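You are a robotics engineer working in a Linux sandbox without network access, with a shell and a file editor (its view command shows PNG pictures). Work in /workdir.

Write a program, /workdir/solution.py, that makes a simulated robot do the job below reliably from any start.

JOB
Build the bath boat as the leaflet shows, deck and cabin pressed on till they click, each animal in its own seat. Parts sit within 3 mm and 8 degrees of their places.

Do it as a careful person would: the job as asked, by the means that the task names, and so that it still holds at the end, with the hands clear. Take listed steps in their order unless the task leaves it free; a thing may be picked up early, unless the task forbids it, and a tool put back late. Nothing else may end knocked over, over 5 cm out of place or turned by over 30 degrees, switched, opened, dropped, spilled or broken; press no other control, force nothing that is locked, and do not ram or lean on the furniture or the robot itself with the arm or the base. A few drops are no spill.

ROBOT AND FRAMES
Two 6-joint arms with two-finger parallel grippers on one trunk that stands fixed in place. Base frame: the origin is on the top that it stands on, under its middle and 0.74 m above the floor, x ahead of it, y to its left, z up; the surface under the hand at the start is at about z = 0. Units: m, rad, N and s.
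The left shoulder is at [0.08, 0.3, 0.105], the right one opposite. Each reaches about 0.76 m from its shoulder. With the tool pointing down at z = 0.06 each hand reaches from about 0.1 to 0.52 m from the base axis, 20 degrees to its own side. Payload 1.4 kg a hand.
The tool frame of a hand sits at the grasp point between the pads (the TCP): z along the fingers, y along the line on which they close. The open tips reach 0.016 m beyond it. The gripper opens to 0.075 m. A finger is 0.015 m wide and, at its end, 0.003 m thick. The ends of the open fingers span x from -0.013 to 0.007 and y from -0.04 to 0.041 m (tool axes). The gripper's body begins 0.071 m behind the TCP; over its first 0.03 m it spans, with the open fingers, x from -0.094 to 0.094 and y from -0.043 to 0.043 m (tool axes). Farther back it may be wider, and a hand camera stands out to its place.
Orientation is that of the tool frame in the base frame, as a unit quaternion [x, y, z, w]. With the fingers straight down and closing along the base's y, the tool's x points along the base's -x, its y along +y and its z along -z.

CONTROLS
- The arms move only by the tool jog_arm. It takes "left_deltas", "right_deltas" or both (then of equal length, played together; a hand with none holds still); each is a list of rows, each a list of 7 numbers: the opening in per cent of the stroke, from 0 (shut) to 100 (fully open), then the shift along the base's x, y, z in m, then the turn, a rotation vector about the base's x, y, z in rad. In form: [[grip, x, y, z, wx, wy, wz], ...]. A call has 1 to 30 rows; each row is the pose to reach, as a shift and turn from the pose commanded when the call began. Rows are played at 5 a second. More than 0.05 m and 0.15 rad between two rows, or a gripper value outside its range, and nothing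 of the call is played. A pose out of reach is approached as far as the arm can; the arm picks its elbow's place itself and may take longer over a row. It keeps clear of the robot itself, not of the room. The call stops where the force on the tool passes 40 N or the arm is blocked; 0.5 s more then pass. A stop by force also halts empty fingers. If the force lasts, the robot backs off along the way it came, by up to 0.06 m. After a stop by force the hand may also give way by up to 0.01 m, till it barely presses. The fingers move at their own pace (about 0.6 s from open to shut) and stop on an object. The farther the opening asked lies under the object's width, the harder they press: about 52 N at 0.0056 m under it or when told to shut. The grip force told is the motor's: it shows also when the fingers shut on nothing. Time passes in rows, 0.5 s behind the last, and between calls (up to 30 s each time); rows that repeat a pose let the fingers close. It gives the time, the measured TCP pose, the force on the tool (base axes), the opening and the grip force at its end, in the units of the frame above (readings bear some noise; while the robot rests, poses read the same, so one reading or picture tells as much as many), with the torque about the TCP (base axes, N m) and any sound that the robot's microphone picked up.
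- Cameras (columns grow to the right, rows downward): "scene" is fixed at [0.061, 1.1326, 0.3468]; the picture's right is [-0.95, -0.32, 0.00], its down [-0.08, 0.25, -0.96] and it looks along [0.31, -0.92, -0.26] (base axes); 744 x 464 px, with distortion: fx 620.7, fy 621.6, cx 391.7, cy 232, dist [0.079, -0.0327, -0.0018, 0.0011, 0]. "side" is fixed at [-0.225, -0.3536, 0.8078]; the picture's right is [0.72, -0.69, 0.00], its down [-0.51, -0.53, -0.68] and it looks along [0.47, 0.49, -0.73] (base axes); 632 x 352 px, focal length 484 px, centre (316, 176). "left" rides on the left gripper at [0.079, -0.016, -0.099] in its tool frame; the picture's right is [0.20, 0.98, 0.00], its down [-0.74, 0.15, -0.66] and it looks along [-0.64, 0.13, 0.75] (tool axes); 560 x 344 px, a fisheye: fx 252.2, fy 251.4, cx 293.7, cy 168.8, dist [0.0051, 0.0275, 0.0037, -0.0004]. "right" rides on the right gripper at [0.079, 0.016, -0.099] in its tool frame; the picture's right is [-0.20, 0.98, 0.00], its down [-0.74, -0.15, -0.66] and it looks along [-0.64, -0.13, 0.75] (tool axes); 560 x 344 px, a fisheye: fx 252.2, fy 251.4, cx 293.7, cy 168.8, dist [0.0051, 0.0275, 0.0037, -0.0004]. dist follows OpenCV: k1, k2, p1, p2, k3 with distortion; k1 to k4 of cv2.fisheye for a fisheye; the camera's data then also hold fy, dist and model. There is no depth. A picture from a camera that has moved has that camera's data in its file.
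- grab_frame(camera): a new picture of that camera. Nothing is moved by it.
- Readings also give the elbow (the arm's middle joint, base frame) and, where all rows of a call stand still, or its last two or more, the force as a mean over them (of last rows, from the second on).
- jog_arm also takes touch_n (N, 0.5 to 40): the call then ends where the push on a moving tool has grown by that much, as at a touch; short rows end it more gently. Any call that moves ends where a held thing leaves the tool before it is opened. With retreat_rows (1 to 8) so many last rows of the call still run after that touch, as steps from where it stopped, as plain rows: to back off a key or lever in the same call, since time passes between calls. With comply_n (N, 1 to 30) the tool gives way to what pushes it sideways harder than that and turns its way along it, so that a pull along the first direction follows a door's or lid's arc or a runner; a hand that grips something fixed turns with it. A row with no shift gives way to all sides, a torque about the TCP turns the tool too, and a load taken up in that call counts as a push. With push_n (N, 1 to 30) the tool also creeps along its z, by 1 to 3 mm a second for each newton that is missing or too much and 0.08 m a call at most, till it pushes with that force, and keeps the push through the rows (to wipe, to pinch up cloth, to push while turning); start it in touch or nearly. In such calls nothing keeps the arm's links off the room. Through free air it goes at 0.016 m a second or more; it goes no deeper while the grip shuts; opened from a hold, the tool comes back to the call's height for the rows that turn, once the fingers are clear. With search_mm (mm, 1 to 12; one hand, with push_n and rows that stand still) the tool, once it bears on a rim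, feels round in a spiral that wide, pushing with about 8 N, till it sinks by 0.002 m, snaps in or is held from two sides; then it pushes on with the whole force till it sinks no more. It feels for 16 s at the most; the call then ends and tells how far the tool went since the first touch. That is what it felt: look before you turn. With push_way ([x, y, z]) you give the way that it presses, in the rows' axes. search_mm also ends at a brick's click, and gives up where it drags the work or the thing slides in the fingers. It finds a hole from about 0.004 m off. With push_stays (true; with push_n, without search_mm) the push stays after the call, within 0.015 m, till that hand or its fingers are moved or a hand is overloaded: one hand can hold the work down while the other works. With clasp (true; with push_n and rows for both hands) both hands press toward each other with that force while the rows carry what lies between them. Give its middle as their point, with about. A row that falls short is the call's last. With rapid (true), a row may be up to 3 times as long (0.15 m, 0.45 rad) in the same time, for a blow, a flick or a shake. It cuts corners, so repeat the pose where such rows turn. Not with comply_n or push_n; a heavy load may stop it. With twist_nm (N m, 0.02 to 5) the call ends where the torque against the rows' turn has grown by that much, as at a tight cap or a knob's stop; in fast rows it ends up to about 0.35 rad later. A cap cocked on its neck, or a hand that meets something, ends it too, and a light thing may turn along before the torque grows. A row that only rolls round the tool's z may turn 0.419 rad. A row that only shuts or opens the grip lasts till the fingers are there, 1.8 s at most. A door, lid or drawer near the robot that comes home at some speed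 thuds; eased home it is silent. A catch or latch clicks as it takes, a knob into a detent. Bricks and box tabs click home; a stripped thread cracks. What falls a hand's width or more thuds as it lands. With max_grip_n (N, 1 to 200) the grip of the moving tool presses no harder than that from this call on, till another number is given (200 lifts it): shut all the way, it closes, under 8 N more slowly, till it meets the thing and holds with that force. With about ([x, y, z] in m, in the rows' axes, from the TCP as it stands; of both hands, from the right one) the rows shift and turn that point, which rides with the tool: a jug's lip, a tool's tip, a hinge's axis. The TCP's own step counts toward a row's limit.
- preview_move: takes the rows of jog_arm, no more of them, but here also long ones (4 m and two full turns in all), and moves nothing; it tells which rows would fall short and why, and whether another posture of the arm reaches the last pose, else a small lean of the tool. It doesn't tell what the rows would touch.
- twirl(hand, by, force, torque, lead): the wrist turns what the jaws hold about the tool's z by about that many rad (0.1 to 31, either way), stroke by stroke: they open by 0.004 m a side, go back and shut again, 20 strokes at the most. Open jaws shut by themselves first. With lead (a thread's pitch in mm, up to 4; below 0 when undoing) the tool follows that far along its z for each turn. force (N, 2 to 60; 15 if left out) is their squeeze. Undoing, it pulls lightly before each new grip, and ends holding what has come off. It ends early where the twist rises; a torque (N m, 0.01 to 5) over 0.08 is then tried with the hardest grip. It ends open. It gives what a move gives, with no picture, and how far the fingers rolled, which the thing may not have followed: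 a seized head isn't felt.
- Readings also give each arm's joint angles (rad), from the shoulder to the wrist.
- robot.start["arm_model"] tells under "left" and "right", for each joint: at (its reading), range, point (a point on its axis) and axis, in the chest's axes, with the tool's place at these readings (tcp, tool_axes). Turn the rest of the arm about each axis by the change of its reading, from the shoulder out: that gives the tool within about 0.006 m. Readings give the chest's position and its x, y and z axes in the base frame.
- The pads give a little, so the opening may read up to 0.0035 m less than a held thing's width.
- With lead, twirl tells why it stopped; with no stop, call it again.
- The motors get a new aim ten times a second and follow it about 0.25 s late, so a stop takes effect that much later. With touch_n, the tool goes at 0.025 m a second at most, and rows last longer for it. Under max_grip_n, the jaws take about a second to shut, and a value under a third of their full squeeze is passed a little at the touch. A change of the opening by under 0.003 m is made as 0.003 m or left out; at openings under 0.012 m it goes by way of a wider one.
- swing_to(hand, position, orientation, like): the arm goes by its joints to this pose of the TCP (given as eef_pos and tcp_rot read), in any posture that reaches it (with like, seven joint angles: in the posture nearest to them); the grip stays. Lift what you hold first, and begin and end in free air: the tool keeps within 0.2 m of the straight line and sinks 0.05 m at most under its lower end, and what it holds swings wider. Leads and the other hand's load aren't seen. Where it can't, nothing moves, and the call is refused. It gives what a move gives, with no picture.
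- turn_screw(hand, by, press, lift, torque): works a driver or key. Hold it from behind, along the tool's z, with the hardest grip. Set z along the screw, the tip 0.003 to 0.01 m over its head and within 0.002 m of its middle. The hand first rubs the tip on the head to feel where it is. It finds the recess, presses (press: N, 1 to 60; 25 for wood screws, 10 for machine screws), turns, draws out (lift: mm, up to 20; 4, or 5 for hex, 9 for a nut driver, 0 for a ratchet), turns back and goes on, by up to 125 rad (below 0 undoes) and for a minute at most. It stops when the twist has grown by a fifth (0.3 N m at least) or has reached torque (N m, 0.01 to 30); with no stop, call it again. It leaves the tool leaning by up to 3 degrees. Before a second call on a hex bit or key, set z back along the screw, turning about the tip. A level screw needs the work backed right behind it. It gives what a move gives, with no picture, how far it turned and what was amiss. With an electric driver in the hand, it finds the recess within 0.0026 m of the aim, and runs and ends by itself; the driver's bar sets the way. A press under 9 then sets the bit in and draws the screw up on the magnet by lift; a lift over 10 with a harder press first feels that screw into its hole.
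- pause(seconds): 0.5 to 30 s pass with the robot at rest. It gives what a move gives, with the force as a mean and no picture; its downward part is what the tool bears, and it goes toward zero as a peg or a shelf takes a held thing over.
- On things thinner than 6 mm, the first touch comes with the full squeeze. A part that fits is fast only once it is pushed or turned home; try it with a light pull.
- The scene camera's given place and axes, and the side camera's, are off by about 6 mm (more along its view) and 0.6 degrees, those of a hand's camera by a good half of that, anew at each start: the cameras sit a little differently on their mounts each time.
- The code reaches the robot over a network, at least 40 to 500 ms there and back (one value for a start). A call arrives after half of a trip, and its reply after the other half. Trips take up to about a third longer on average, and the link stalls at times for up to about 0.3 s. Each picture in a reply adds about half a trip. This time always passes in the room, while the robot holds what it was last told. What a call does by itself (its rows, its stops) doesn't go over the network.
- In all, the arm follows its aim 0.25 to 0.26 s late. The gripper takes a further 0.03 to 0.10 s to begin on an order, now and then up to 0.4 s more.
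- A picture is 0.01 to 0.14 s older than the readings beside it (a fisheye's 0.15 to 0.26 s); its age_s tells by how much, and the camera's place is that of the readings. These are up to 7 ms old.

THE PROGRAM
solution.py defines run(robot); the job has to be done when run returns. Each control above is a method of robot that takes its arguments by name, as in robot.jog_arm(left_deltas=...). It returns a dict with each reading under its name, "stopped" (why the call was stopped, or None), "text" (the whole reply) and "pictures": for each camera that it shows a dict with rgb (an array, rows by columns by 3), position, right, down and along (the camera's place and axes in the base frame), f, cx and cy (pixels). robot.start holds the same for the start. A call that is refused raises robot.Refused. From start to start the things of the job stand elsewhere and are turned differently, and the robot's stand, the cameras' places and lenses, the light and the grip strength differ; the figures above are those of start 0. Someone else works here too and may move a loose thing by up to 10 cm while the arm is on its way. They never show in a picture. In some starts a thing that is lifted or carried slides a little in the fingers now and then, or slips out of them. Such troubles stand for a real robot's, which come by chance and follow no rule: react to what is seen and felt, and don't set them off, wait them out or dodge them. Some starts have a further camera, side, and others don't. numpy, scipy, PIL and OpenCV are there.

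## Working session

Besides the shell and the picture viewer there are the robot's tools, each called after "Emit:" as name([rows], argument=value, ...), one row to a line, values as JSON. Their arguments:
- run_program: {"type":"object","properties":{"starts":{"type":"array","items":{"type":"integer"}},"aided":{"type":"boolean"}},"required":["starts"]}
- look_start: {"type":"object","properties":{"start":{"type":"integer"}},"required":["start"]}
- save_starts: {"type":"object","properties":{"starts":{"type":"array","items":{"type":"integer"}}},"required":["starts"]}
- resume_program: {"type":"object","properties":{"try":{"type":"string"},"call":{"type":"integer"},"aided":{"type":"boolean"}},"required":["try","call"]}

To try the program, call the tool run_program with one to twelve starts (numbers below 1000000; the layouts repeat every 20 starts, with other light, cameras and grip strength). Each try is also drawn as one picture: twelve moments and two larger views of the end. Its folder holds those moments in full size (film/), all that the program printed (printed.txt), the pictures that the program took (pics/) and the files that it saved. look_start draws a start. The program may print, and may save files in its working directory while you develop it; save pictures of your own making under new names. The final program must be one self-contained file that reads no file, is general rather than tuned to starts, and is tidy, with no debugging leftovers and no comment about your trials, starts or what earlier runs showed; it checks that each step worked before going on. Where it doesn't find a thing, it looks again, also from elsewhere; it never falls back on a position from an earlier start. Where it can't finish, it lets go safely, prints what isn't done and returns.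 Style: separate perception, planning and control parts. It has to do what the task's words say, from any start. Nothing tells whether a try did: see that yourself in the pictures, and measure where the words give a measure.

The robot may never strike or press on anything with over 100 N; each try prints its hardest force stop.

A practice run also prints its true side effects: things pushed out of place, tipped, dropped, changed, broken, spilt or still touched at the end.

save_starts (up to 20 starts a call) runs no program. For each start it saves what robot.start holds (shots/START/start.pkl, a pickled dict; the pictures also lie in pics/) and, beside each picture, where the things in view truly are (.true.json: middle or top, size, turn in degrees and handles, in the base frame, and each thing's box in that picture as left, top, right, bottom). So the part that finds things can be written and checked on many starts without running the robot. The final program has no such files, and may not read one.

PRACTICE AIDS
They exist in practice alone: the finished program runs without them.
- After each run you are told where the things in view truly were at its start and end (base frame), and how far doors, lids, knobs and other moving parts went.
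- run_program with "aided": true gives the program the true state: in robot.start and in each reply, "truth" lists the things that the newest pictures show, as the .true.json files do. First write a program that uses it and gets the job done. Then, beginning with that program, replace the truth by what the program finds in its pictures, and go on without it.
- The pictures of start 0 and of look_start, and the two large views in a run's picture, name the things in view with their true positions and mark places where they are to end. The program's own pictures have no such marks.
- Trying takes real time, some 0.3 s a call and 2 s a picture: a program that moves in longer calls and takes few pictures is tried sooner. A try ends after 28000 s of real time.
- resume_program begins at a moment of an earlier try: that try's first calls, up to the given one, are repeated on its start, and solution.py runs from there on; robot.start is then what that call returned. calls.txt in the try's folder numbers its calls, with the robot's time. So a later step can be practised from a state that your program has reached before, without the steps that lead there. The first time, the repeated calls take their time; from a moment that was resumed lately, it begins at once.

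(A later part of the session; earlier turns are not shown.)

```bash
cd /workdir; cat src/00_header.py src/10_maths.py src/24_robot.py src/26_job.py
```

```text
import dataclasses
import functools
import itertools
import math

import cv2
import numpy as np
from scipy import ndimage
from scipy.linalg import block_diag
from scipy.sparse.csgraph import dijkstra
from scipy.spatial import ConvexHull, cKDTree
from scipy.spatial.transform import Rotation

# ======================================================================================
# Poses
# ======================================================================================

MM = 0.001
DEG = math.pi / 180
UP = np.array([0.0, 0.0, 1.0])
DOWN = np.diag([-1.0, 1.0, -1.0])


def rot_about(axis, angle):
    i, j = (axis + 1) % 3, (axis + 2) % 3
    result = np.zeros(np.shape(angle) + (3, 3))
    result[..., axis, axis] = 1
    result[..., i, i] = result[..., j, j] = np.cos(angle)
    result[..., j, i] = np.sin(angle)
    result[..., i, j] = -result[..., j, i]
    return result


rot_x, rot_y, rot_z = (functools.partial(rot_about, axis) for axis in range(3))


def rot_exp(vector):
    return Rotation.from_rotvec(np.array(vector, float)).as_matrix()


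def rot_log(matrix):
    return Rotation.from_matrix(matrix).as_rotvec()


def pose(rotation=None, position=(0, 0, 0)):
    """One frame, or a stack of them."""
    rotation = np.eye(3) if rotation is None else rotation
    stack = np.broadcast_shapes(np.shape(rotation)[:-2], np.shape(position)[:-1])
    result = np.zeros(stack + (4, 4))
    result[..., :3, :3], result[..., :3, 3], result[..., 3, 3] = rotation, position, 1
    return result


def shift(x=0.0, y=0.0, z=0.0):
    return pose(None, (x, y, z))


def invert(frame):
    back = frame[..., :3, :3].swapaxes(-1, -2)
    return pose(back, -(back @ frame[..., :3, 3:])[..., 0])


def carry(frame, points):
    """Points given in `frame`, expressed in the frame's parent."""
    origin = frame[:3, 3] if frame.ndim == 2 else frame[..., None, :3, 3]
    return np.asarray(points) @ frame[..., :3, :3].swapaxes(-1, -2) + origin


def nudge(frame, step):
    """Shift and turn a frame about its own origin, along its parent's axes."""
    return pose(rot_exp(step[..., 3:]) @ frame[..., :3, :3], frame[..., :3, 3] + step[..., :3])


def difference(to, start):
    """The step for which nudge(start, step) is `to`."""
    turn = rot_log(to[..., :3, :3] @ start[..., :3, :3].swapaxes(-1, -2))
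    return np.concatenate([to[..., :3, 3] - start[..., :3, 3], turn], -1)


def lever(axes, arm):
    """How a step along `axes` at one point moves a frame that lies `arm` away from it."""
    result = np.zeros((6, 6))
    result[:3, :3] = result[3:, 3:] = axes
    result[:3, 3:] = np.cross(axes.T, arm).T
    return result


def spread(millimetres, degrees):
    """Covariance of a pose from its standard deviations."""
    return np.diag(np.r_[np.broadcast_to(millimetres, 3) * MM,
                         np.broadcast_to(degrees, 3) * DEG] ** 2)


def norm(vectors):
    return np.sqrt(np.einsum("...i,...i->...", vectors, vectors))


def unit(vectors):
    vectors = np.asarray(vectors, float)
    return vectors / (norm(vectors)[..., None] + 1e-15)


def wrap(angle):
    return (angle + np.pi) % (2 * np.pi) - np.pi


def heading(frame):
    return np.arctan2(frame[..., 1, 0], frame[..., 0, 0])


def turn_onto(a, b):
    """The smallest rotation that takes direction a to direction b."""
    axis = np.cross(a, b)
    if norm(axis) < 1e-9:
        axis = np.cross(a, np.eye(3)[np.argmin(np.abs(a))])
    return rot_exp(unit(axis) * math.acos(np.clip(unit(a) @ unit(b), -1, 1)))


def sphere_points(count):
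    z = (2 * np.arange(count) + 1) / count - 1
    angle = np.arange(count) * np.pi * (3 - math.sqrt(5))
    return np.c_[np.sqrt(1 - z * z) * np.cos(angle), np.sqrt(1 - z * z) * np.sin(angle), z]


def root(covariance):
    """A matrix that turns unit noise (in rows) into noise of this covariance."""
    values, vectors = np.linalg.eigh(covariance)
    return (vectors * np.sqrt(np.maximum(values, 0))).T

# ======================================================================================
# Models: the robot
# ======================================================================================

SIDES = {"left": 1, "right": -1}
UPPER_ARM, FOREARM, ELBOW_RISE, WRIST_DROP = 0.264, 0.245, 0.06, 0.074
WRIST_TO_TOOL = np.array([0.044, 0, 0.1663])
JOINT_LOW = np.array([-2.583, -1.535, 0.035, -1.535, 0.035, -2.059])
JOINT_HIGH = np.array([3.019, 2.059, 3.054, 1.535, 3.106, 2.059])
SAFE_LOW = np.array([-2.5, -1.0, 0.55, -1.43, 0.4, -1.95])
SAFE_HIGH = np.array([2.5, 1.95, 2.85, 1.47, 2.75, 1.95])
STROKE = 0.075
FINGER_TIP = 0.0157

FINGER_SECTIONS = [  # z, front and back x, inner and outer y at the front, inner y at the back
    (-56.7, 4.8, -80, 3.8, 25.3, 3.8), (-50.2, 4.8, -65.7, 3.2, 25.1, 3.8),
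    (-11.2, 6.7, -29.2, 0.7, 7.1, 0.6), (15.7, 6.1, -5.5, -0.1, 2.7, -0.2)]


def finger_mesh(sign):
    return Mesh([loft([[(back, sign * heel, z), (front, sign * inner, z), (front, sign * outer, z),
                        (back, sign * (heel + outer) / 2, z)]
                       for z, front, back, inner, outer, heel in FINGER_SECTIONS], BLACK)])


FINGERS = [finger_mesh(sign) for sign in BOTH]
PALM = Mesh([], [prism(rectangle(-94, 4, -64, 64), -84, -54, BLACK),
                 rod((-44, 0, -84), (-44, 0, -195), (31, 31), BLACK)])
HAND_SPACE = Mesh([], [prism(rectangle(-94, 100, -64, 64), -125, -50, BLACK), *PALM.vague,
                       prism(rectangle(-65, 8, -64, 64), -50, 16, BLACK)])
LINKS = [
    Mesh([], [prism(centred(76, 204), -110, -100, BLACK), rod((0, 0, -105), (0, 0, -35), (42, 36), BLACK)]),
    Mesh([], [prism(centred(90, 76, 10), -40, 35, BLACK)]),
    Mesh([], [prism(centred(62, 62), 0, 200, WHITE), prism(centred(74, 74), 200, 298, BLACK)]),
    Mesh([], [prism(rectangle(50, 220, -28, 28), 32, 88, WHITE), prism(centred(90, 74, 15), -30, 92, BLACK)]),
    Mesh([], [prism(centred(66, 70), -35, 33, BLACK), rod((25, 0, -74), (98, 0, -74), (35, 35), BLACK)]),
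]
POST = Mesh([], [rod((0, 0, 0), (0, 0, 45), (52, 52), WHITE), rod((0, 0, 45), (0, 0, 100), (42, 30), BLACK),
                 rod((0, 0, 80), (-175, 0, 560), (22, 22), BLACK)])


@functools.lru_cache(8)
def gripper_mesh(width):
    return Mesh([placed(mesh.solids[0], np.eye(3), (0, sign * width / 2 / MM, 0))
                 for mesh, sign in zip(FINGERS, BOTH)])


def foot_of(sign):
    return shift(0.06, 0.3 * sign, 0.105)


def link_frames(sign, q):
    """The frames of an ideal arm's foot, five links and tool, stacked on the third-last axis."""
    q = np.moveaxis(np.asarray(q), -1, 0)
    steps = [pose(rot_z(-sign * q[0])), pose(rot_y(q[1]), (0.02, 0, 0)),
             pose(rot_y(q[2] - np.pi / 2), (0, 0, UPPER_ARM)),
             pose(rot_y(q[3] - np.pi / 2), (FOREARM, 0, ELBOW_RISE)),
             pose(rot_x(sign * (q[4] - np.pi / 2)), (0, 0, -WRIST_DROP)),
             pose(rot_z(sign * q[5])) @ pose(DOWN) @ pose(None, WRIST_TO_TOOL)]
    foot = np.broadcast_to(foot_of(sign), steps[0].shape)
    return np.stack(list(itertools.accumulate(steps, np.matmul, initial=foot)), -3)


def ideal_tool(sign, q):
    return link_frames(sign, q)[..., 6, :, :]


def ideal_joints(sign, tool):
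    """The joints that take an ideal arm's tool to a pose; NaN where it is too far."""
    wrist = tool[..., :3, 3] - tool[..., :3, :3] @ WRIST_TO_TOOL - foot_of(sign)[:3, 3]
    bearing = np.arctan2(wrist[..., 1], wrist[..., 0])
    turn = rot_z(-bearing) @ tool[..., :3, :3] @ DOWN
    pitch = np.arctan2(turn[..., 0, 2], turn[..., 2, 2])
    out = norm(wrist[..., :2]) - 0.02 + WRIST_DROP * np.sin(pitch)
    up = wrist[..., 2] + WRIST_DROP * np.cos(pitch)
    lower_arm = math.hypot(FOREARM, ELBOW_RISE)
    cosine = (out ** 2 + up ** 2 - UPPER_ARM ** 2 - lower_arm ** 2) / (2 * UPPER_ARM * lower_arm)
    bend = np.arccos(np.where(np.abs(cosine) < 1, cosine, np.nan))
    shoulder = np.arctan2(out, up) - np.arctan2(lower_arm * np.sin(bend),
                                                UPPER_ARM + lower_arm * cosine)
    elbow = bend + math.atan2(ELBOW_RISE, FOREARM)
    return np.stack([-sign * bearing, shoulder, elbow, wrap(pitch + np.pi - shoulder - elbow),
                     np.pi / 2 - sign * np.arcsin(np.clip(turn[..., 1, 2], -1, 1)),
                     sign * np.arctan2(turn[..., 1, 0], turn[..., 1, 1])], -1)


def joint_twists(sign, frames):
    """How each joint moves and turns the tool: a 6 x 6 matrix with a column for each."""
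    axes = np.array([-sign * frames[1, :3, 2], frames[2, :3, 1], frames[3, :3, 1],
                     frames[4, :3, 1], sign * frames[5, :3, 0], -sign * frames[6, :3, 2]])
    pivots = frames[[1, 2, 3, 4, 5, 5], :3, 3]
    return np.c_[np.cross(axes, frames[6, :3, 3] - pivots), axes].T


def gravity_torques(sign, q):
    """The torque (N m) that the arm's own weight puts on each joint."""
    frames = link_frames(sign, q)
    twists, tool = joint_twists(sign, frames), frames[6, :3, 3]
    shoulder, elbow, forearm_end, wrist = frames[2:6, :3, 3]
    loads = [((shoulder + elbow) / 2, 1.4), ((elbow + forearm_end) / 2, 1.0),
             ((forearm_end + wrist) / 2, 0.45), (wrist, 0.4), (carry(frames[6], (-0.03, 0, -0.1)), 0.8)]
    torques = np.zeros(6)
    for last, (centre, mass) in enumerate(loads, 2):
        weight = -9.81 * mass * UP
        torques[:last] += (np.r_[weight, np.cross(centre - tool, weight)] @ twists)[:last]
    return torques


# ======================================================================================
# Models: the job
# ======================================================================================

ROUND = 0


@dataclasses.dataclass(eq=False)
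class Design:
    """A part as the leaflet shows it. Lengths are in mm."""

    name: str
    mesh: Mesh
    base: str = None  # the part that takes it
    seat: tuple = (0, 0, 0)  # where it sits on that part
    entry: float = 0  # how far over its seat it meets that part, if it is out of line
    turns: int = 1  # in how many ways it can be turned in its seat
    clicks: bool = False


FUNNEL = funnel_mesh()
STEPS = [
    Design("hull", hull_mesh()),
    Design("ballast", ballast_mesh(), "hull", (9.1, 0, 4.1), 6, 2),
    Design("wheel", wheel_mesh(), "hull", (-107.6, 0, 7.1), 13, 2),
    Design("deck", deck_mesh(), "hull", (0, 0, 35), 5, clicks=True),
    Design("hood", hood_mesh(), "deck", (-107.1, 0, 9.3), 14, 2),
    Design("cabin", cabin_mesh(), "deck", (-38.2, 0, 9.3), 10, 2, clicks=True),
    Design("roof", roof_mesh(), "cabin", (0, 0, 26.8), 6.6, 2),
    Design("aft funnel", FUNNEL, "roof", (-22.1, 0, 10.8), 12.4, ROUND),
    Design("fore funnel", FUNNEL, "roof", (22.1, 0, 10.8), 12.4, ROUND),
    Design("mast", mast_mesh(), "roof", (0, 0, 10.8), 12.4),
    Design("lifebuoy", lifebuoy_mesh(), "deck", (107, 0, 9.3), 16, ROUND),
    Design("lion", lion_mesh(), "deck", (*SEATS["lion"], 9.3), 6.7),
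    Design("giraffe", giraffe_mesh(), "deck", (*SEATS["giraffe"], 9.3), 6.7),
    Design("fox", fox_mesh(), "deck", (*SEATS["fox"], 9.3), 6.7),
]
LEAFLET = Design("leaflet", leaflet_mesh())
```

```bash
cd /workdir; cat src/20_mesh.py src/22_shapes.py src/28_palette.py
```

```text
# ======================================================================================
# Models: meshes
# ======================================================================================

(TABLE, RED, WHITE, YELLOW, LEMON, OCHRE, BROWN, ORANGE, GREEN, BLUE, PURPLE, BLACK, STEEL,
 GLASS, PRINT, MIRROR) = range(16)
VIEWPOINTS = sphere_points(110)
INNER_POINTS, OUTER_POINTS = 96, 32
FIELD_MARGIN = 12


def loft(rings, paint, tube=False):
    """A solid skinned over a stack of outlines (mm); a tube joins its last to its first."""
    rings = np.array(rings, float)
    if tube:
        rings = np.concatenate([rings, rings[:1]])
    else:
        ends = rings[[0, -1]].mean(1, keepdims=True) * np.ones_like(rings[:2])
        rings = np.concatenate([ends[:1], rings, ends[1:]])
    index = np.arange(rings[..., 0].size).reshape(rings.shape[:2])
    a, b = index[:-1], np.roll(index[:-1], -1, 1)
    c, d = np.roll(index[1:], -1, 1), index[1:]
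    faces = np.stack([np.stack([a, b, c], -1), np.stack([a, c, d], -1)], 2).reshape(-1, 3)
    return rings.reshape(-1, 3), faces, np.repeat(np.broadcast_to(paint, a.shape).ravel(), 2)


def at_height(outline, z):
    return np.c_[outline, np.full(len(outline), z)]


def rectangle(x0, x1, y0, y1):
    return np.array([(x0, y0), (x1, y0), (x1, y1), (x0, y1)], float)


def centred(length, width, x=0.0):
    return rectangle(x - length / 2, x + length / 2, -width / 2, width / 2)


def mirrored(half):
    """The whole of an outline of which the port half is given from stern to bow."""
    half = np.array(half, float)
    return np.concatenate([half * [1, -1], half[::-1]])


def inset(outline, distance):
    inward = unit(np.roll(outline, -1, 0) - outline) @ [[0, 1], [-1, 0]]
    before = np.roll(inward, 1, 0)
    return outline + distance * (inward + before) / (1 + np.sum(inward * before, 1))[:, None]


def prism(outline, z0, z1, paint):
    """An upright solid on any simple anticlockwise outline."""
    outline = np.array(outline, float)
    count = len(outline)
    left, cap = list(range(count)), []
    while len(left) > 2:
        for k in range(len(left)):
            ear = [left[k - 2], left[k - 1], left[k]]
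            inward = (np.roll(outline[ear], -1, 0) - outline[ear]) @ [[0, 1], [-1, 0]]
            depth = np.sum((outline[left, None] - outline[ear]) * inward, 2)
            if depth[k, 0] > 1e-6 and np.sum(depth.min(1) > -1e-6) == 3:
                cap.append(ear)
                left.remove(ear[1])
                break
    a, b, cap = np.arange(count), np.roll(np.arange(count), -1), np.array(cap)
    faces = np.concatenate([cap[:, ::-1], cap + count, np.c_[a, b, b + count],
                            np.c_[a, b + count, a + count]])
    corners = np.concatenate([at_height(outline, z0), at_height(outline, z1)])
    return corners, faces, np.full(len(faces), paint)


def hollow(outer, inner, z0, z1, paint):
    return loft([at_height(outer, z0), at_height(outer, z1), at_height(inner, z1),
                 at_height(inner, z0)], paint, tube=True)


def lathe(profile, paint, at=(0, 0, 0), sides=20, tube=False):
    """A solid of revolution from (radius, height) pairs."""
    angles = np.arange(sides) * 2 * np.pi / sides
    circle = np.c_[np.cos(angles), np.sin(angles)]
    return loft([at_height(circle * r, z) + at for r, z in profile], paint, tube)


def torus(radius, thickness, paint, sides=24, rounds=12):
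    angles = np.arange(rounds) * 2 * np.pi / rounds
    profile = np.c_[radius + thickness * np.cos(angles), thickness * np.sin(angles)]
    return lathe(profile, paint, sides=sides, tube=True)


def ball(centre, radii, paint, sides=16):
    angles = np.linspace(0, np.pi, sides // 2 + 1)[1:-1]
    corners, faces, paints = lathe(np.c_[np.sin(angles), -np.cos(angles)], paint, sides=sides)
    corners[:sides, 2], corners[-sides:, 2] = -1, 1
    return corners * radii + centre, faces, paints


def placed(solid, rotation, position=(0, 0, 0)):
    return solid[0] @ rotation.T + position, solid[1], solid[2]


def upended(solid, position=(0, 0, 0)):
    """A solid drawn in the x-y plane, stood up into the x-z plane."""
    return placed(solid, rot_x(np.pi / 2), position)


def rod(start, end, radii, paint, sides=8):
    way = np.subtract(end, start).astype(float)
    solid = lathe([(radii[0], 0), (radii[1], norm(way))], paint, sides=sides)
    return placed(solid, turn_onto(UP, way), start)


class Mesh:
    """A painted triangle mesh. Its `vague` solids fill space but promise no edges."""

    def __init__(self, solids, vague=(), spacing=2.0):
        self.solids, self.vague = list(solids), list(vague)
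        corners, faces, paints, definite = [], [], [], []
        for index, (points, triangles, paint) in enumerate([*solids, *vague]):
            _, first, same = np.unique(points.round(4) + 0.0, axis=0, return_index=True,
                                       return_inverse=True)
            triangles = first[same.ravel()][triangles]
            real = np.all(triangles != np.roll(triangles, 1, 1), 1)
            triangles = triangles[real]
            if np.linalg.det(points[triangles] - points.mean(0)).sum() < 0:
                triangles = triangles[:, ::-1]
            faces.append(triangles + sum(map(len, corners)))
            corners.append(points * MM)
            paints.append(paint[real])
            definite += [index < len(solids)] * len(triangles)
        self.corners, self.faces = np.concatenate(corners), np.concatenate(faces)
        self.paints = np.concatenate(paints)
        a, b, c = self.corners[self.faces].transpose(1, 0, 2)
        across = np.cross(b - a, c - a)
        self.normals, self.areas = unit(across), norm(across) / 2
        self.levels = np.sum(self.normals * a, 1)
        self.low, self.high = self.corners.min(0), self.corners.max(0)
        self.middle = (self.low + self.high) / 2
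        self.radius = norm(self.corners - self.middle).max()
        self._sample_edges(spacing * MM, np.array(definite))

    def _sample_edges(self, spacing, definite):
        ends = np.sort(np.stack([self.faces, np.roll(self.faces, -1, 1)], -1).reshape(-1, 2), 1)
        order = np.lexsort(ends.T)
        ends, sides = ends[order][::2], (order // 3).reshape(-1, 2)
        bend = np.sum(self.normals[sides[:, 0]] * self.normals[sides[:, 1]], 1)
        border = self.paints[sides[:, 0]] != self.paints[sides[:, 1]]
        way = self.corners[ends[:, 1]] - self.corners[ends[:, 0]]
        wanted = ((bend < 0.9998) | border) & definite[sides[:, 0]]
        counts = np.where(wanted, np.ceil(norm(way) / spacing), 0).astype(int)
        edge = np.repeat(np.arange(len(ends)), counts)
        share = (np.arange(len(edge)) - (np.cumsum(counts) - counts)[edge] + 0.5) / counts[edge]
        self.edge_points = self.corners[ends[edge, 0]] + way[edge] * share[:, None]
        self.edge_ways = way[edge] / counts[edge, None]
        self.edge_faces = sides[edge]
        self.edge_sharp = ((bend < 0.6) | border)[edge]

    def outline_samples(self, eye):
        """Indices of the edge points that are a crease or an outline as seen from `eye`."""
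        front = (self.normals @ eye > self.levels)[self.edge_faces]
        return np.flatnonzero((front[:, 0] != front[:, 1]) | (front[:, 0] & self.edge_sharp))

    def cast(self, eye, rays):
        """Distance and paint of the first face that each unit ray from `eye` meets."""
        depth, paint = np.full(len(rays), np.inf), np.full(len(rays), TABLE)
        offset = self.middle - eye
        reach = offset @ offset - self.radius ** 2
        near = np.flatnonzero(rays @ offset > math.sqrt(reach) if reach > 0 else depth > 0)
        if len(near) == 0:
            return depth, paint
        front = np.flatnonzero(self.normals @ eye > self.levels + 1e-9)
        corners = self.corners[self.faces[front]] - eye
        walls = unit(np.cross(np.roll(corners, -1, 1), corners)).astype(np.float32)
        walls = np.ascontiguousarray(walls.transpose(1, 2, 0))
        for begin in range(0, len(near) if len(front) else 0, 512):
            chunk = near[begin:begin + 512]
            some = rays[chunk].astype(np.float32)
            inside = np.minimum(np.minimum(some @ walls[0], some @ walls[1]), some @ walls[2])
            ray, face = np.divmod(np.flatnonzero(inside > -1e-7), len(front))
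            ray, face = chunk[ray], front[face]
            far = ((self.levels[face] - self.normals[face] @ eye)
                   / np.minimum(np.sum(self.normals[face] * rays[ray], 1), -1e-9))
            order = np.argsort(-far)
            depth[ray[order]], paint[ray[order]] = far[order], self.paints[face[order]]
        return depth, paint

    def _looks(self):
        looks, gap = [], 2.5 * MM + 0.04 * self.radius
        for direction in VIEWPOINTS:
            axes = turn_onto(UP, direction)
            flat = (self.corners - self.middle) @ axes[:, :2]
            low, size = flat.min(0) - 2 * gap, np.ptp(flat, axis=0) + 4 * gap
            grid = low + size * (np.arange(1100)[:, None] * [0.754878, 0.569840] % 1)
            eye, rays = self.middle + direction, unit(grid @ axes[:, :2].T - direction)
            depth, paint = self.cast(eye, rays)
            hits = np.flatnonzero(np.isfinite(depth))
            apart, nearest = cKDTree(grid[hits]).query(grid)
            beside = np.flatnonzero((apart > gap) & (apart < 2 * gap))
            chosen = np.r_[np.resize(hits, INNER_POINTS), np.resize(beside, OUTER_POINTS)]
            source = hits[nearest[chosen]]
            looks.append((eye + rays[chosen] * depth[source, None], paint[source],
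                          size.prod() * len(hits) / len(rays)))
        return [np.array(column) for column in zip(*looks)]

    def looks_from(self, eyes):
        """For each eye: points on the mesh and then beside it, their paints, and its seen area."""
        nearest = np.argmax((eyes - self.middle) @ VIEWPOINTS.T, -1)
        return [column[nearest] for column in self._looks]

    def main_paints(self):
        shares = np.bincount(self._looks[1].ravel()) / self._looks[1].size
        return [paint for paint in np.flatnonzero(shares > 0.15) if paint != MIRROR]

    def centre(self):
        """The centre of mass, were the mesh a thin shell."""
        return self.areas @ self.corners[self.faces].mean(1) / self.areas.sum()

    def rests(self):
        """Poses in which the mesh can lie on level ground; the first is upright."""
        planes = ConvexHull(self.corners - self.centre).equations
        downs, heights = planes[:, :3], -planes[:, 3]
        lowest = np.where(downs @ downs.T > 0.95, heights, np.inf).min(1)
        rests = [np.eye(4)]
        for k in np.argsort(heights):
            tipping = np.max((self.corners - self.centre) @ unit(downs[k] + 0.1 * VIEWPOINTS).T, 0)
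            steady = heights[k] < min(lowest[k], tipping.min()) + 0.3 * MM
            if steady and all(rest[2, :3] @ downs[k] > -0.87 for rest in rests):
                rests.append(pose(turn_onto(downs[k], -UP), UP * (heights[k] + downs[k] @ self.centre)))
        return np.array(rests)

    def skin(self, spacing):
        """Points that cover the whole surface, no farther apart than `spacing`."""
        points = [self.corners]
        for a, b, c in self.corners[self.faces]:
            u = np.linspace(0, 1, int(max(norm(b - a), norm(c - a)) / spacing) + 2)[:, None, None]
            v = np.linspace(0, 1, int(norm(c - b) / spacing) + 2)[:, None]
            points.append((a + u * (b - a + v * (c - b))).reshape(-1, 3))
        return np.concatenate(points)

    def _field(self):
        cell = max(0.7 * MM, self.radius / 140)
        low = self.low - FIELD_MARGIN * cell
        size = np.ceil((self.high - self.low) / cell).astype(int) + 2 * FIELD_MARGIN + 1
        solid = np.zeros(size, bool)
        solid[tuple(np.round((self.skin(0.8 * cell) - low) / cell).astype(int).T)] = True
        empty = ~ndimage.binary_fill_holes(solid)
        return low, cell, ndimage.distance_transform_edt(empty).astype(np.float32)

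    def distance(self, points):
        """How far points lie from the solid at least; zero inside it."""
        low, cell, field = self._field
        at = (points - low) / cell
        within = np.clip(at, 0, np.array(field.shape) - 1)
        index, beyond = (within + 0.5).astype(np.intp), norm(at - within)
        near = field[index[..., 0], index[..., 1], index[..., 2]]
        return cell * np.sqrt(near ** 2 + beyond * (beyond + 2 * FIELD_MARGIN))

# ======================================================================================
# Models: the toy's parts, in mm; x points to the bow and z = 0 is a part's underside
# ======================================================================================

SEATS = {"lion": (64.1, 0), "giraffe": (22.1, 21.5), "fox": (22.1, -21.5)}
BOTH = (1, -1)


def hull_mesh():
    rim = mirrored([(-79, 45.5), (25, 45.5), (48, 44.2), (68, 41.6), (88, 36.6), (107, 28.5),
                    (122, 18.5), (132.1, 7.2)])
    keel = rim * [0.94, 0.84]
    keel[[0, -1], 0] = -71.7
    floor = inset(keel + (rim - keel) * 0.1, 2.5)
    cheek = [(-132.5, 19.4), (-78, 19.4), (-78, 40), (-101.6, 40), (-104, 35.9), (-104, 26.7),
             (-111.1, 26.7), (-111.1, 35.9), (-113.5, 40), (-132.5, 40)]
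    return Mesh([loft([at_height(keel, 0), at_height(rim, 40), at_height(inset(rim, 2.5), 40),
                       at_height(floor, 4.1)], RED),
                 hollow(centred(50, 24.5, 9.1), centred(45, 19.5, 9.1), 4.1, 10, RED)]
                + [upended(prism(cheek, s * 37.5, s * 44.5, RED)) for s in BOTH])


def deck_mesh():
    side = [(25, 45.9), (48, 44.6), (68, 42), (88, 37.1), (107, 29.1), (122, 19.4), (132.9, 7.1)]
    seat = [(15.3, 9.3), (15.3, 16), (12.6, 16), (12.6, 9.3)]
    return Mesh([prism(mirrored([(-78.9, 34.1), (-133, 34.1), (-133, 45.8)] + side), 5, 9.3, WHITE),
                 prism(centred(51.6, 39.4, -38.2), 9.3, 19.2, WHITE),
                 lathe([(4.8, 9.3), (4.8, 25.3)], WHITE, (107, 0, 0), 16)]
                + [lathe([(2.9, 9.3), (2.9, 23.2)], WHITE, (-107.1, s * 40, 0), 12) for s in BOTH]
                + [lathe(seat, WHITE, (x, y, 0), 24, True) for x, y in SEATS.values()],
                vague=[prism(inset(mirrored([(-78.9, 45.8)] + side), 5), 0, 5, WHITE)])


def ballast_mesh():
    outline = centred(43.2, 17)
    return Mesh([loft([at_height(outline, 0), at_height(outline, 15.8)], np.array([[MIRROR, MIRROR, STEEL]]).T)])


def wheel_mesh():
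    half = [(2.9, 44.6), (2.9, 36.8), (5.9, 36.8), (5.9, 21), (22.8, 21), (22.8, 18)]
    ends = [lathe([(r, s * y) for r, y in half], YELLOW, sides=28) for s in BOTH]
    paddles = lathe([(20, -18), (20, 18)], YELLOW)
    return Mesh([upended(end, (0, 0, 22.5)) for end in ends], [upended(paddles, (0, 0, 22.5))])


def hood_mesh():
    return Mesh([prism(centred(51.8, 91.9), 0, 15.6, GREEN)])


def cabin_mesh():
    holes = [((x, s * 23, 19.6), (x, s * 24.2, 19.6)) for x in (-17, 0, 17) for s in BOTH]
    holes += [((s * 29, y, 19.6), (s * 30.2, y, 19.6)) for y in (-10, 10) for s in BOTH]
    return Mesh([hollow(centred(59.8, 47.8), centred(53.6, 41.6), 0, 33.4, BLUE)]
                + [rod(*ends, (5.9, 5.9), GLASS, 12) for ends in holes])


def roof_mesh():
    return Mesh([prism(centred(67.8, 53.6), 6.6, 10.8, WHITE)]
                + [lathe([(r, 10.8), (r, 23.2)], WHITE, (x, 0, 0), 16)
                   for x, r in ((-22.1, 4.8), (0, 2.8), (22.1, 4.8))],
                vague=[prism(centred(53, 41), 0, 6.6, WHITE)])


def funnel_mesh():
    profile = [(8.75, 0), (8.75, 25.9), (9.25, 25.9), (9.25, 34), (5.2, 34), (5.2, 0)]
    return Mesh([lathe(profile, np.array([[RED] + [BLACK] * 4 + [RED]]).T, sides=24, tube=True)])


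def mast_mesh():
    return Mesh([lathe([(8.8, 0), (8.8, 13.5), (3.4, 18.4), (3.4, 66)], YELLOW),
                 ball((0, 0, 67.9), 4.5, YELLOW, 12),
                 upended(prism([(0, 46.9), (0, 64.9), (-24.8, 55.8)], -0.7, 0.7, PURPLE))])


def lifebuoy_mesh():
    stripes = np.where(np.arange(24) // 3 % 2, WHITE, ORANGE)
    return Mesh([placed(torus(10.8, 5, stripes), np.eye(3), (0, 0, 5))])


def animal(paint, neck, head, eye):
    return [lathe([(11.8, 0), (11.8, 19.5)] + neck, paint, sides=24),
            ball((0, 0, head), 12.05, paint)] + [ball(np.multiply(eye, (1, s, 1)), 1.4, BLACK, 6)
                                                 for s in BOTH]


def lion_mesh():
    return Mesh(animal(OCHRE, [(7.75, 26.5)], 35.7, (10.5, 4.9, 39.6))
                + [ball((10, 0, 32.7), (3.5, 5, 3.8), WHITE, 10), ball((13.2, 0, 34.8), 1.7, BLACK, 6),
                   placed(torus(12.5, 5, BROWN, 16, 8), rot_y(np.pi / 2), (-2, 0, 35.7))])


def fox_mesh():
    return Mesh(animal(ORANGE, [(7.75, 26.5)], 35.7, (10.5, 4.9, 39.6))
                + [rod((8, 0, 33.3), (17.9, 0, 32.9), (6.9, 1.2), WHITE, 10),
                   ball((18.4, 0, 32.9), 1.6, BLACK, 6), ball((10, 0, 13.2), (2.2, 5.5, 4), WHITE, 10)]
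                + [rod((0, s * 6.9, 44.8), (0, s * 8.9, 54.6), (3, 0.3), ORANGE) for s in BOTH])


def giraffe_mesh():
    solids = animal(LEMON, [(7.35, 27), (5.5, 50.6)], 57.6, (10.5, 4.9, 61.5))
    solids.append(ball((10, 0, 53.6), (7.2, 6.9, 5.5), WHITE, 10))
    for s in BOTH:
        solids += [ball((-0.9, s * 13.1, 63.7), (1.5, 3.5, 2), LEMON, 8),
                   rod((0, s * 3.5, 62), (0, s * 4.4, 72), (1.3, 1.8), BROWN, 6)]
    return Mesh(solids)


def leaflet_mesh():
    """The leaflet faces -x; it leans back on a stand."""
    board = [(-96.5, 0), (-93, 0), (59.5, 263), (56, 265)]
    return Mesh([upended(prism(board, -210, 210, PRINT))], spacing=6,
                vague=[upended(prism([(-90, 0), (96.5, 0), (96.5, 3), (-90, 3)], -210, 210, WHITE)),
                       upended(prism([(-90, 0), (50, 0), (0, 155)], -150, 150, WHITE))])


# ======================================================================================
# Models: the paints, relative to the colour of the table
# ======================================================================================

PAINTS = np.array([  # mean and spread of the three colour features, and their correlations
    (0.001, 0.000, -0.12, 0.007, 0.005, 0.21, 0.00, 0.00, 0.00),  # table
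    (0.445, -0.023, -0.93, 0.105, 0.016, 0.30, -0.65, -0.15, -0.10),  # red
    (0.049, -0.038, 0.10, 0.009, 0.007, 0.25, -0.35, 0.00, 0.10),  # white
    (0.140, -0.242, -0.45, 0.024, 0.046, 0.33, -0.80, -0.40, 0.45),  # yellow
    (0.112, -0.230, -0.28, 0.014, 0.030, 0.28, -0.55, 0.00, 0.10),  # lemon
    (0.169, -0.197, -0.43, 0.017, 0.024, 0.27, -0.65, 0.30, -0.15),  # ochre
    (0.290, -0.104, -0.78, 0.040, 0.028, 0.28, -0.50, 0.00, 0.20),  # brown
    (0.330, -0.117, -0.50, 0.055, 0.024, 0.31, -0.20, -0.30, -0.20),  # orange
    (-0.195, -0.250, -0.58, 0.038, 0.040, 0.28, 0.85, 0.30, 0.10),  # green
    (-0.124, 0.192, -0.98, 0.035, 0.046, 0.37, -0.80, 0.40, -0.50),  # blue
    (0.108, 0.150, -0.68, 0.026, 0.045, 0.27, 0.25, 0.00, -0.10),  # purple
    (0.035, -0.015, -1.35, 0.038, 0.017, 0.38, -0.10, -0.20, 0.00),  # black
    (0.036, -0.026, -0.08, 0.012, 0.008, 0.38, -0.50, 0.00, 0.00),  # steel
    (-0.015, 0.003, -0.25, 0.016, 0.010, 0.26, -0.20, 0.10, -0.10),  # glass
    (0.052, -0.045, 0.05, 0.016, 0.014, 0.30, -0.35, 0.00, 0.10),  # printed paper
    (0.020, -0.005, -0.55, 0.100, 0.050, 0.40, 0.00, 0.00, 0.00),  # steel that mirrors the ground
])
PAINT_MEAN = PAINTS[:, :3]
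PAINT_SHARPNESS = np.linalg.inv([np.array([(1, a, b), (a, 1, c), (b, c, 1)]) * np.outer(spreads, spreads)
                                 for *spreads, a, b, c in PAINTS[:, 3:]])
ANY_COLOUR = 12.0  # the likelihood of a colour that belongs to none of the paints
LENS_CIRCLE = 292  # px; a fisheye picture is black beyond it
```

```bash
cd /workdir; cat src/30_view.py src/32_belief.py
```

```text
# ======================================================================================
# Perception: pictures, colours and edges
# ======================================================================================


def colour_features(colour):
    """Two chromaticities and the log brightness of colours given relative to the table's."""
    total = colour.sum(-1) + 0.06
    return np.stack([(colour[..., 0] - colour[..., 1]) / total,
                     (colour[..., 2] - colour[..., 1]) / total, np.log(total / 3)], -1)


def colour_misfit(features, paint):
    """Squared Mahalanobis distance of colour features from a paint."""
    gap = features - PAINT_MEAN[paint]
    return np.einsum("...i,...ij,...j->...", gap, PAINT_SHARPNESS[paint], gap)


def paint_gains(features):
    """For each paint, how much a colour speaks for it (up to 1) or for something else (to -1)."""
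    f = features.reshape(-1, 3).T.astype(np.float32)
    terms = np.r_[(f[:, None] * f).reshape(9, -1), f, np.ones_like(f[:1])]
    towards = np.einsum("pij,pj->pi", PAINT_SHARPNESS, PAINT_MEAN)
    factors = np.c_[PAINT_SHARPNESS.reshape(-1, 9), -2 * towards, np.sum(towards * PAINT_MEAN, 1)]
    tail = 1 / (1 + factors.astype(np.float32) @ terms / 5)
    height = np.sqrt(np.linalg.det(PAINT_SHARPNESS))[:, None].astype(np.float32)
    density = height * np.square(np.square(tail))
    other = density[TABLE] + ANY_COLOUR
    gains = (density - other) / (density + other)
    gains[TABLE] = (density[TABLE] - ANY_COLOUR) / other
    return gains.reshape(-1, *features.shape[:-1])


class View:
    """One picture with its lens and the pose that its camera is believed to have had."""

    def __init__(self, picture):
        self.rgb = np.asarray(picture["rgb"], np.float32)
        self.height, self.width = self.rgb.shape[:2]
        self.fisheye = picture.get("model") == "fisheye"
        self.focal = np.array([picture["f"], picture.get("fy", picture["f"])], float)
        self.centre = np.array([picture["cx"], picture["cy"]], float)
        self.bend = np.array(picture.get("dist", np.zeros(5)), float)
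        axes = np.array([picture["right"], picture["down"], picture["along"]], float).T
        self.pose = pose(Rotation.from_matrix(axes).as_matrix(), picture["position"])
        self.colour = self.rgb / 128

    def _gains(self):
        features = colour_features(cv2.GaussianBlur(self.colour, (3, 3), 0.6))
        gains = paint_gains(features)
        detail = np.abs(features - cv2.GaussianBlur(features, (0, 0), 3)) @ np.float32([3, 3, 1]) > 0.17
        busy = cv2.GaussianBlur(detail.astype(np.float32), (0, 0), 8)
        gains[PRINT] = np.minimum(np.clip(12 * busy - 1, -1, 1), -gains[TABLE])
        gains[MIRROR] = np.clip(-0.1 - features[..., 2], -0.2, 0.3)
        return gains

    def gains(self, paints, pixels):
        return self._gains[paints, pixels[..., 1], pixels[..., 0]]

    def project(self, points):
        """Pixels of points given in the camera's frame."""
        k = self.bend
        if self.fisheye:
            off_axis = norm(points[..., :2]) + 1e-12
            angle = np.arctan2(off_axis, points[..., 2])
            a2 = angle * angle
            scale = angle * (1 + a2 * (k[0] + a2 * (k[1] + a2 * (k[2] + a2 * k[3])))) / off_axis
            return points[..., :2] * scale[..., None] * self.focal + self.centre
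        depth = np.maximum(points[..., 2], 0.8 * norm(points[..., :2]) + 1e-9)
        x, y = points[..., 0] / depth, points[..., 1] / depth
        r2 = x * x + y * y
        scale = 1 + r2 * (k[0] + r2 * (k[1] + r2 * k[4]))
        flat = np.stack([x * scale + 2 * k[2] * x * y + k[3] * (r2 + 2 * x * x),
                         y * scale + 2 * k[3] * x * y + k[2] * (r2 + 2 * y * y)], -1)
        return flat * self.focal + self.centre

    def rays(self, pixels):
        """Unit rays through pixels, in the camera's frame."""
        flat = (np.asarray(pixels, float) - self.centre) / self.focal
        for _ in range(6):
            if self.fisheye:
                angle = norm(flat)[..., None]
                rays = np.concatenate([flat * np.sinc(angle / np.pi), np.cos(angle)], -1)
            else:
                rays = unit(np.concatenate([flat, np.ones_like(flat[..., :1])], -1))
            flat = flat + 0.85 * (pixels - self.project(rays)) / self.focal
        return rays

    def shows(self, pixels, border=2):
        inside = np.all((pixels > border) & (pixels < [self.width - 1 - border,
                                                       self.height - 1 - border]), -1)
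        return inside & (norm(pixels - self.centre) < (LENS_CIRCLE if self.fisheye else 1e4))

    def pixels(self, points):
        return self.project(carry(invert(self.pose), points))

    def sample(self, pixels, image=None):
        image = self.colour if image is None else image
        grid = pixels.reshape(-1, pixels.shape[-2], 2).astype(np.float32)
        values = cv2.remap(image, grid, None, cv2.INTER_LINEAR, borderMode=cv2.BORDER_REPLICATE)
        return values.reshape(pixels.shape[:-1] + image.shape[2:])


def cast_scene(bodies, eye, rays):
    """Distance, paint and index of the first of the (mesh, pose) bodies along each ray."""
    depth, paint = np.full(len(rays), np.inf), np.full(len(rays), TABLE)
    owner = np.full(len(rays), -1)
    for index, (mesh, frame) in enumerate(bodies):
        far, met = mesh.cast((eye - frame[:3, 3]) @ frame[:3, :3], rays @ frame[:3, :3])
        nearer = far < depth
        depth[nearer], paint[nearer], owner[nearer] = far[nearer], met[nearer], index
    return depth, paint, owner


class Edges:
    """The edges that one body should show in a view, and the likely matches of each."""

    def __init__(self, view, bodies, index, reach, most=500):
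        mesh, frame = bodies[index]
        self.view = view
        in_camera = invert(view.pose) @ frame
        chosen = mesh.outline_samples(invert(in_camera)[:3, 3])
        points = carry(in_camera, mesh.edge_points[chosen])
        pixels = view.project(points)
        along = view.project(points + mesh.edge_ways[chosen] @ in_camera[:3, :3].T) - pixels
        keep = np.flatnonzero(view.shows(pixels, 4) & (norm(along) > 0.3))
        thinning = max(len(keep) / most, 1)
        keep = keep[np.arange(0, len(keep) - 0.5, thinning).astype(int)]
        chosen, points, pixels, along = chosen[keep], points[keep], pixels[keep], along[keep]
        across = unit(along) @ [[0, 1], [-1, 0]]
        keep, paints = self._visible(bodies, index, points, pixels, across)
        self.chosen, self.pixels, self.across = chosen[keep], pixels[keep], across[keep]
        self.points, self.paints = mesh.edge_points[self.chosen], paints[keep]
        self.weights = np.minimum(norm(along[keep]) * thinning, 6) / 4
        self._match(reach)

    def _visible(self, bodies, index, points, pixels, across):
        beside = pixels[:, None] + across[:, None] * np.array([-0.7, 0.7, -2.5, 2.5])[:, None]
        rays = self.view.rays(beside.reshape(-1, 2)) @ self.view.pose[:3, :3].T
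        depth, paint, owner = (a.reshape(-1, 4)
                               for a in cast_scene(bodies, self.view.pose[:3, 3], rays))
        distance = norm(points)[:, None]
        behind, slack = depth - distance, 0.012 * distance + 0.5 * MM
        own = (owner == index) & (np.abs(behind) < 3 * slack)
        covered = (behind < -slack) & ((owner != index) | (behind < -3 * slack))
        flush = (paint[:, 0] == paint[:, 1]) & np.all(behind[:, :2] < -0.3 * slack, 1)
        keep = own[:, :2].any(1) & ~covered[:, :2].any(1) & ~flush
        keep &= ~np.any(covered[:, 2:] & (owner[:, 2:] != index), 1)
        return keep, paint[:, :2]

    def _match(self, reach):
        """Up to three candidate offsets across each edge, with their plausibility."""
        count = len(self.points)
        self.offsets, self.scores = np.zeros((count, 3)), np.zeros((count, 3))
        if count == 0:
            return
        steps = np.arange(-2 * math.ceil(reach) - 4, 2 * math.ceil(reach) + 5) / 2
        along = self.across @ [[0, 1], [-1, 0]]
        line = self.pixels[:, None] + self.across[:, None] * steps[:, None]
        profile = sum(self.view.sample(line + along[:, None] * k) for k in (-1.2, 0, 1.2)) / 3
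        slope = norm(ndimage.correlate1d(profile, [-0.25, -0.5, -0.5, 0, 0.5, 0.5, 0.25], 1))
        below, peak, above = slope[:, 3:-5], slope[:, 4:-4], slope[:, 5:-3]
        row, at = np.nonzero((peak > below) & (peak >= above) & (peak > 0.025))
        below, peak, above = below[row, at], peak[row, at], above[row, at]
        offset = steps[at + 4] + 0.25 * (above - below) / (2 * peak - below - above)
        seen = colour_features(np.stack([profile[row, at], profile[row, at + 8]], 1))
        paints = self.paints[row]
        likeness = 1 / (1 + colour_misfit(seen, paints) / 60)
        likeness = np.where(paints == TABLE, np.maximum(likeness, 0.5), likeness).prod(1)
        expected = (PAINT_MEAN[paints[:, 1]] - PAINT_MEAN[paints[:, 0]]) * [1, 1, 0.1]
        change = (seen[:, 1] - seen[:, 0]) * [1, 1, 0.1]
        agreement = np.sum(change * expected, 1) / (np.sum(expected ** 2, 1) + 1e-9)
        agreement = np.where(paints[:, 0] == paints[:, 1], 0.6, np.clip(1.6 * agreement, 0, 1))
        agreement = np.where(np.any(paints == MIRROR, 1), 0.7, agreement)
        score, offsets = np.zeros((2, count, len(steps)))
        score[row, at] = agreement ** 2 * likeness * peak ** 2 / (peak ** 2 + 0.08 ** 2)
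        offsets[row, at] = offset
        best = np.argsort(-score * np.exp(-0.5 * (np.roll(steps, -4) / reach) ** 2), 1)[:, :3]
        self.offsets = np.take_along_axis(offsets, best, 1)
        self.scores = np.take_along_axis(score, best, 1)

    def pull(self, in_camera, spread):
        """Residuals (px), their weights, and their gradients by each point in the camera."""
        points = carry(in_camera, self.points)
        probes = self.view.project(points[:, None] + np.r_[np.zeros((1, 3)), np.eye(3) * 1e-6])
        moved = np.sum((probes - self.pixels[:, None]) * self.across[:, None], 2)
        gaps = self.offsets - moved[:, :1]
        belief = self.scores * np.exp(-0.5 * (gaps / spread) ** 2)
        total = belief.sum(1)
        residuals = np.sum(belief * gaps, 1) / (total + 1e-12)
        weights = self.weights * total / (total + 0.08) * np.sqrt(self.scores.max(1))
        return residuals, weights, (moved[:, 1:] - moved[:, :1]) * 1e6, points

    def support(self, in_camera):
        """The share of the expected edges that the picture bears out."""
        return self.pull(in_camera, 0.8)[1].sum() / (self.weights.sum() + 1e-9)


# ======================================================================================
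# Perception: what is believed about the robot and the things
# ======================================================================================


class Belief:
    """One Gaussian over the errors of all its members: an error-state Kalman filter."""

    def __init__(self):
        self.cov = np.zeros((0, 0))
        self.members = []

    def enrol(self, member, cov):
        start = len(self.cov)
        self.cov = block_diag(self.cov, cov)
        self.members.append(member)
        return slice(start, len(self.cov))

    def restate(self, span, jacobian, noise):
        """Make one member's error a function of all errors, plus fresh noise."""
        change = np.eye(len(self.cov))
        change[span] = jacobian
        self.cov = change @ self.cov @ change.T
        self.cov[span, span] += noise

    def doubt(self, jacobian):
        return jacobian @ self.cov @ jacobian.T

    def update(self, jacobian, information, pull):
        """Take in a measurement, given by its information and its weighted residual."""
        link = self.cov @ jacobian.T
        gain = link @ np.linalg.inv(np.eye(len(pull)) + information @ jacobian @ link)
        step = gain @ pull
        self.cov = self.cov - gain @ information @ link.T
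        self.cov = (self.cov + self.cov.T) / 2
        for member in self.members:
            member.correct(step[member.span])


class Node:
    """An uncertain frame, fixed in the room or riding on a parent."""

    def __init__(self, belief, parent, local, cov):
        self.belief, self.parent, self.local = belief, parent, local
        self.span = belief.enrol(self, cov)

    @property
    def frame(self):
        return self.local if self.parent is None else self.parent.frame @ self.local

    def correct(self, step):
        self.local = nudge(self.local, step)

    def jacobian(self):
        """How the frame moves in the room with each error of the belief."""
        result, axes = np.zeros((6, len(self.belief.cov))), np.eye(3)
        if self.parent is not None:
            axes = self.parent.frame[:3, :3]
            result = lever(np.eye(3), axes @ self.local[:3, 3]) @ self.parent.jacobian()
        result[:, self.span] += lever(axes, np.zeros(3))
        return result

    def jacobian_against(self, other):
        """How the frame seems to move, in the room's axes, while another is taken as fixed."""
        if other is None:
            return self.jacobian()
        arm = self.frame[:3, 3] - other.frame[:3, 3]
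        return self.jacobian() - lever(np.eye(3), arm) @ other.jacobian()

    def put(self, parent, local, cov):
        """Start afresh at a new place."""
        self.parent, self.local = parent, local
        self.belief.restate(self.span, 0, cov)

    def hand_to(self, parent, noise):
        """Ride on another parent from now on, without moving."""
        above = np.eye(4) if parent is None else parent.frame
        jacobian = lever(above[:3, :3].T, np.zeros(3)) @ self.jacobian_against(parent)
        self.belief.restate(self.span, jacobian, noise)
        self.parent, self.local = parent, invert(above) @ self.frame

    def loosen(self, noise):
        """Allow for a movement whose covariance is given in the room's axes."""
        axes = np.eye(3) if self.parent is None else self.parent.frame[:3, :3]
        back = lever(axes.T, np.zeros(3))
        self.belief.cov[self.span, self.span] += back @ noise @ back.T

    def constrain(self, other, step, cov):
        """Take in that the frame lies `step` from where it is believed to, as seen from another."""
        information = np.linalg.inv(cov)
        self.belief.update(self.jacobian_against(other), information, information @ step)


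class ArmModel:
    """Where an arm truly is for given motor readings; its frame is that of the tool.

    Its errors are the foot's pose, each joint's zero, each joint's yield under the arm's weight,
    and a slop of the tool that changes with the posture.
    """

    FOOT, ZERO, YIELD, SLOP = (slice(6 * k, 6 * k + 6) for k in range(4))
    USUAL = np.r_[10, 0, -3, 0, -15, 0, 0, 7, 0, 45, 0, 0, 0, 0.8, 0, 10, 14, 0, np.zeros(6)] / 1000
    DOUBT = np.r_[10, 6, 5, 10, 15, 10, 10, 12, 12, 40, 35, 50, 0, 1, 1, 5, 6, 0,
                  0.5, 0.5, 0.5, 2.5, 2.5, 2.5] / 1000
    BACKLASH = np.array([-3.2, -1.2, -0.2, -0.6, -0.9, -0.9]) / 1000

    def __init__(self, belief, side, joints, width):
        self.belief, self.side, self.sign = belief, side, SIDES[side]
        self.errors = self.USUAL.copy()
        self.span = belief.enrol(self, np.diag(self.DOUBT ** 2))
        self.joints, self.drive, self.width = joints, np.zeros(6), width
        self.held = None
        self.correct(0)

    def correct(self, step):
        self.errors = self.errors + step
        self.foot = nudge(shift(*foot_of(self.sign)[:2, 3]), self.errors[self.FOOT])
        self.placing = self.foot @ shift(*-foot_of(self.sign)[:2, 3])
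        self.torques = gravity_torques(self.sign, self.joints)
        self.bend = self.bend_at(self.torques, self.drive)
        self.links = self.placing @ link_frames(self.sign, self.joints + self.bend)
        self.frame = nudge(self.links[6], self.errors[self.SLOP])

    def bend_at(self, torques, drive):
        return self.errors[self.ZERO] + self.errors[self.YIELD] * torques + self.BACKLASH * drive

    def jacobian(self):
        twists = joint_twists(self.sign, self.links)
        result = np.zeros((6, len(self.belief.cov)))
        result[:, self.span] = np.c_[lever(np.eye(3), self.frame[:3, 3] - self.foot[:3, 3]),
                                     twists, twists * self.torques, np.eye(6)]
        return result

    def read(self, joints, drive):
        """Take new readings, with the way in which each motor is being driven (-1 to 1)."""
        kept = math.exp(-norm(joints - self.joints) / 0.5 - norm(drive - self.drive) / 25)
        slop = slice(self.span.stop - 6, self.span.stop)
        self.belief.restate(slop, kept * np.eye(len(self.belief.cov))[slop],
                            (1 - kept ** 2) * np.diag(self.DOUBT[self.SLOP] ** 2))
        self.errors[self.SLOP] *= kept
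        self.joints, self.drive = joints, drive
        self.correct(0)

    def links_at(self, joints):
        """The true frames of the links and the tool for other readings, or a stack of them."""
        return self.placing @ link_frames(self.sign, joints + self.bend)

    def joints_for(self, tool):
        """The readings at which the tool has a pose, or a stack of them; NaN out of reach."""
        joints = ideal_joints(self.sign, invert(self.placing) @ tool) - self.bend
        return np.where(np.all((joints > JOINT_LOW) & (joints < JOINT_HIGH), -1)[..., None],
                        joints, np.nan)

    def fine_joints_for(self, tool, drive):
        """The same for one pose, with the yield and the backlash that the arm will have there."""
        bare = nudge(tool, -self.errors[self.SLOP])
        true = ideal_joints(self.sign, invert(self.placing) @ bare)
        return true - self.bend_at(gravity_torques(self.sign, true - self.bend), drive)
```

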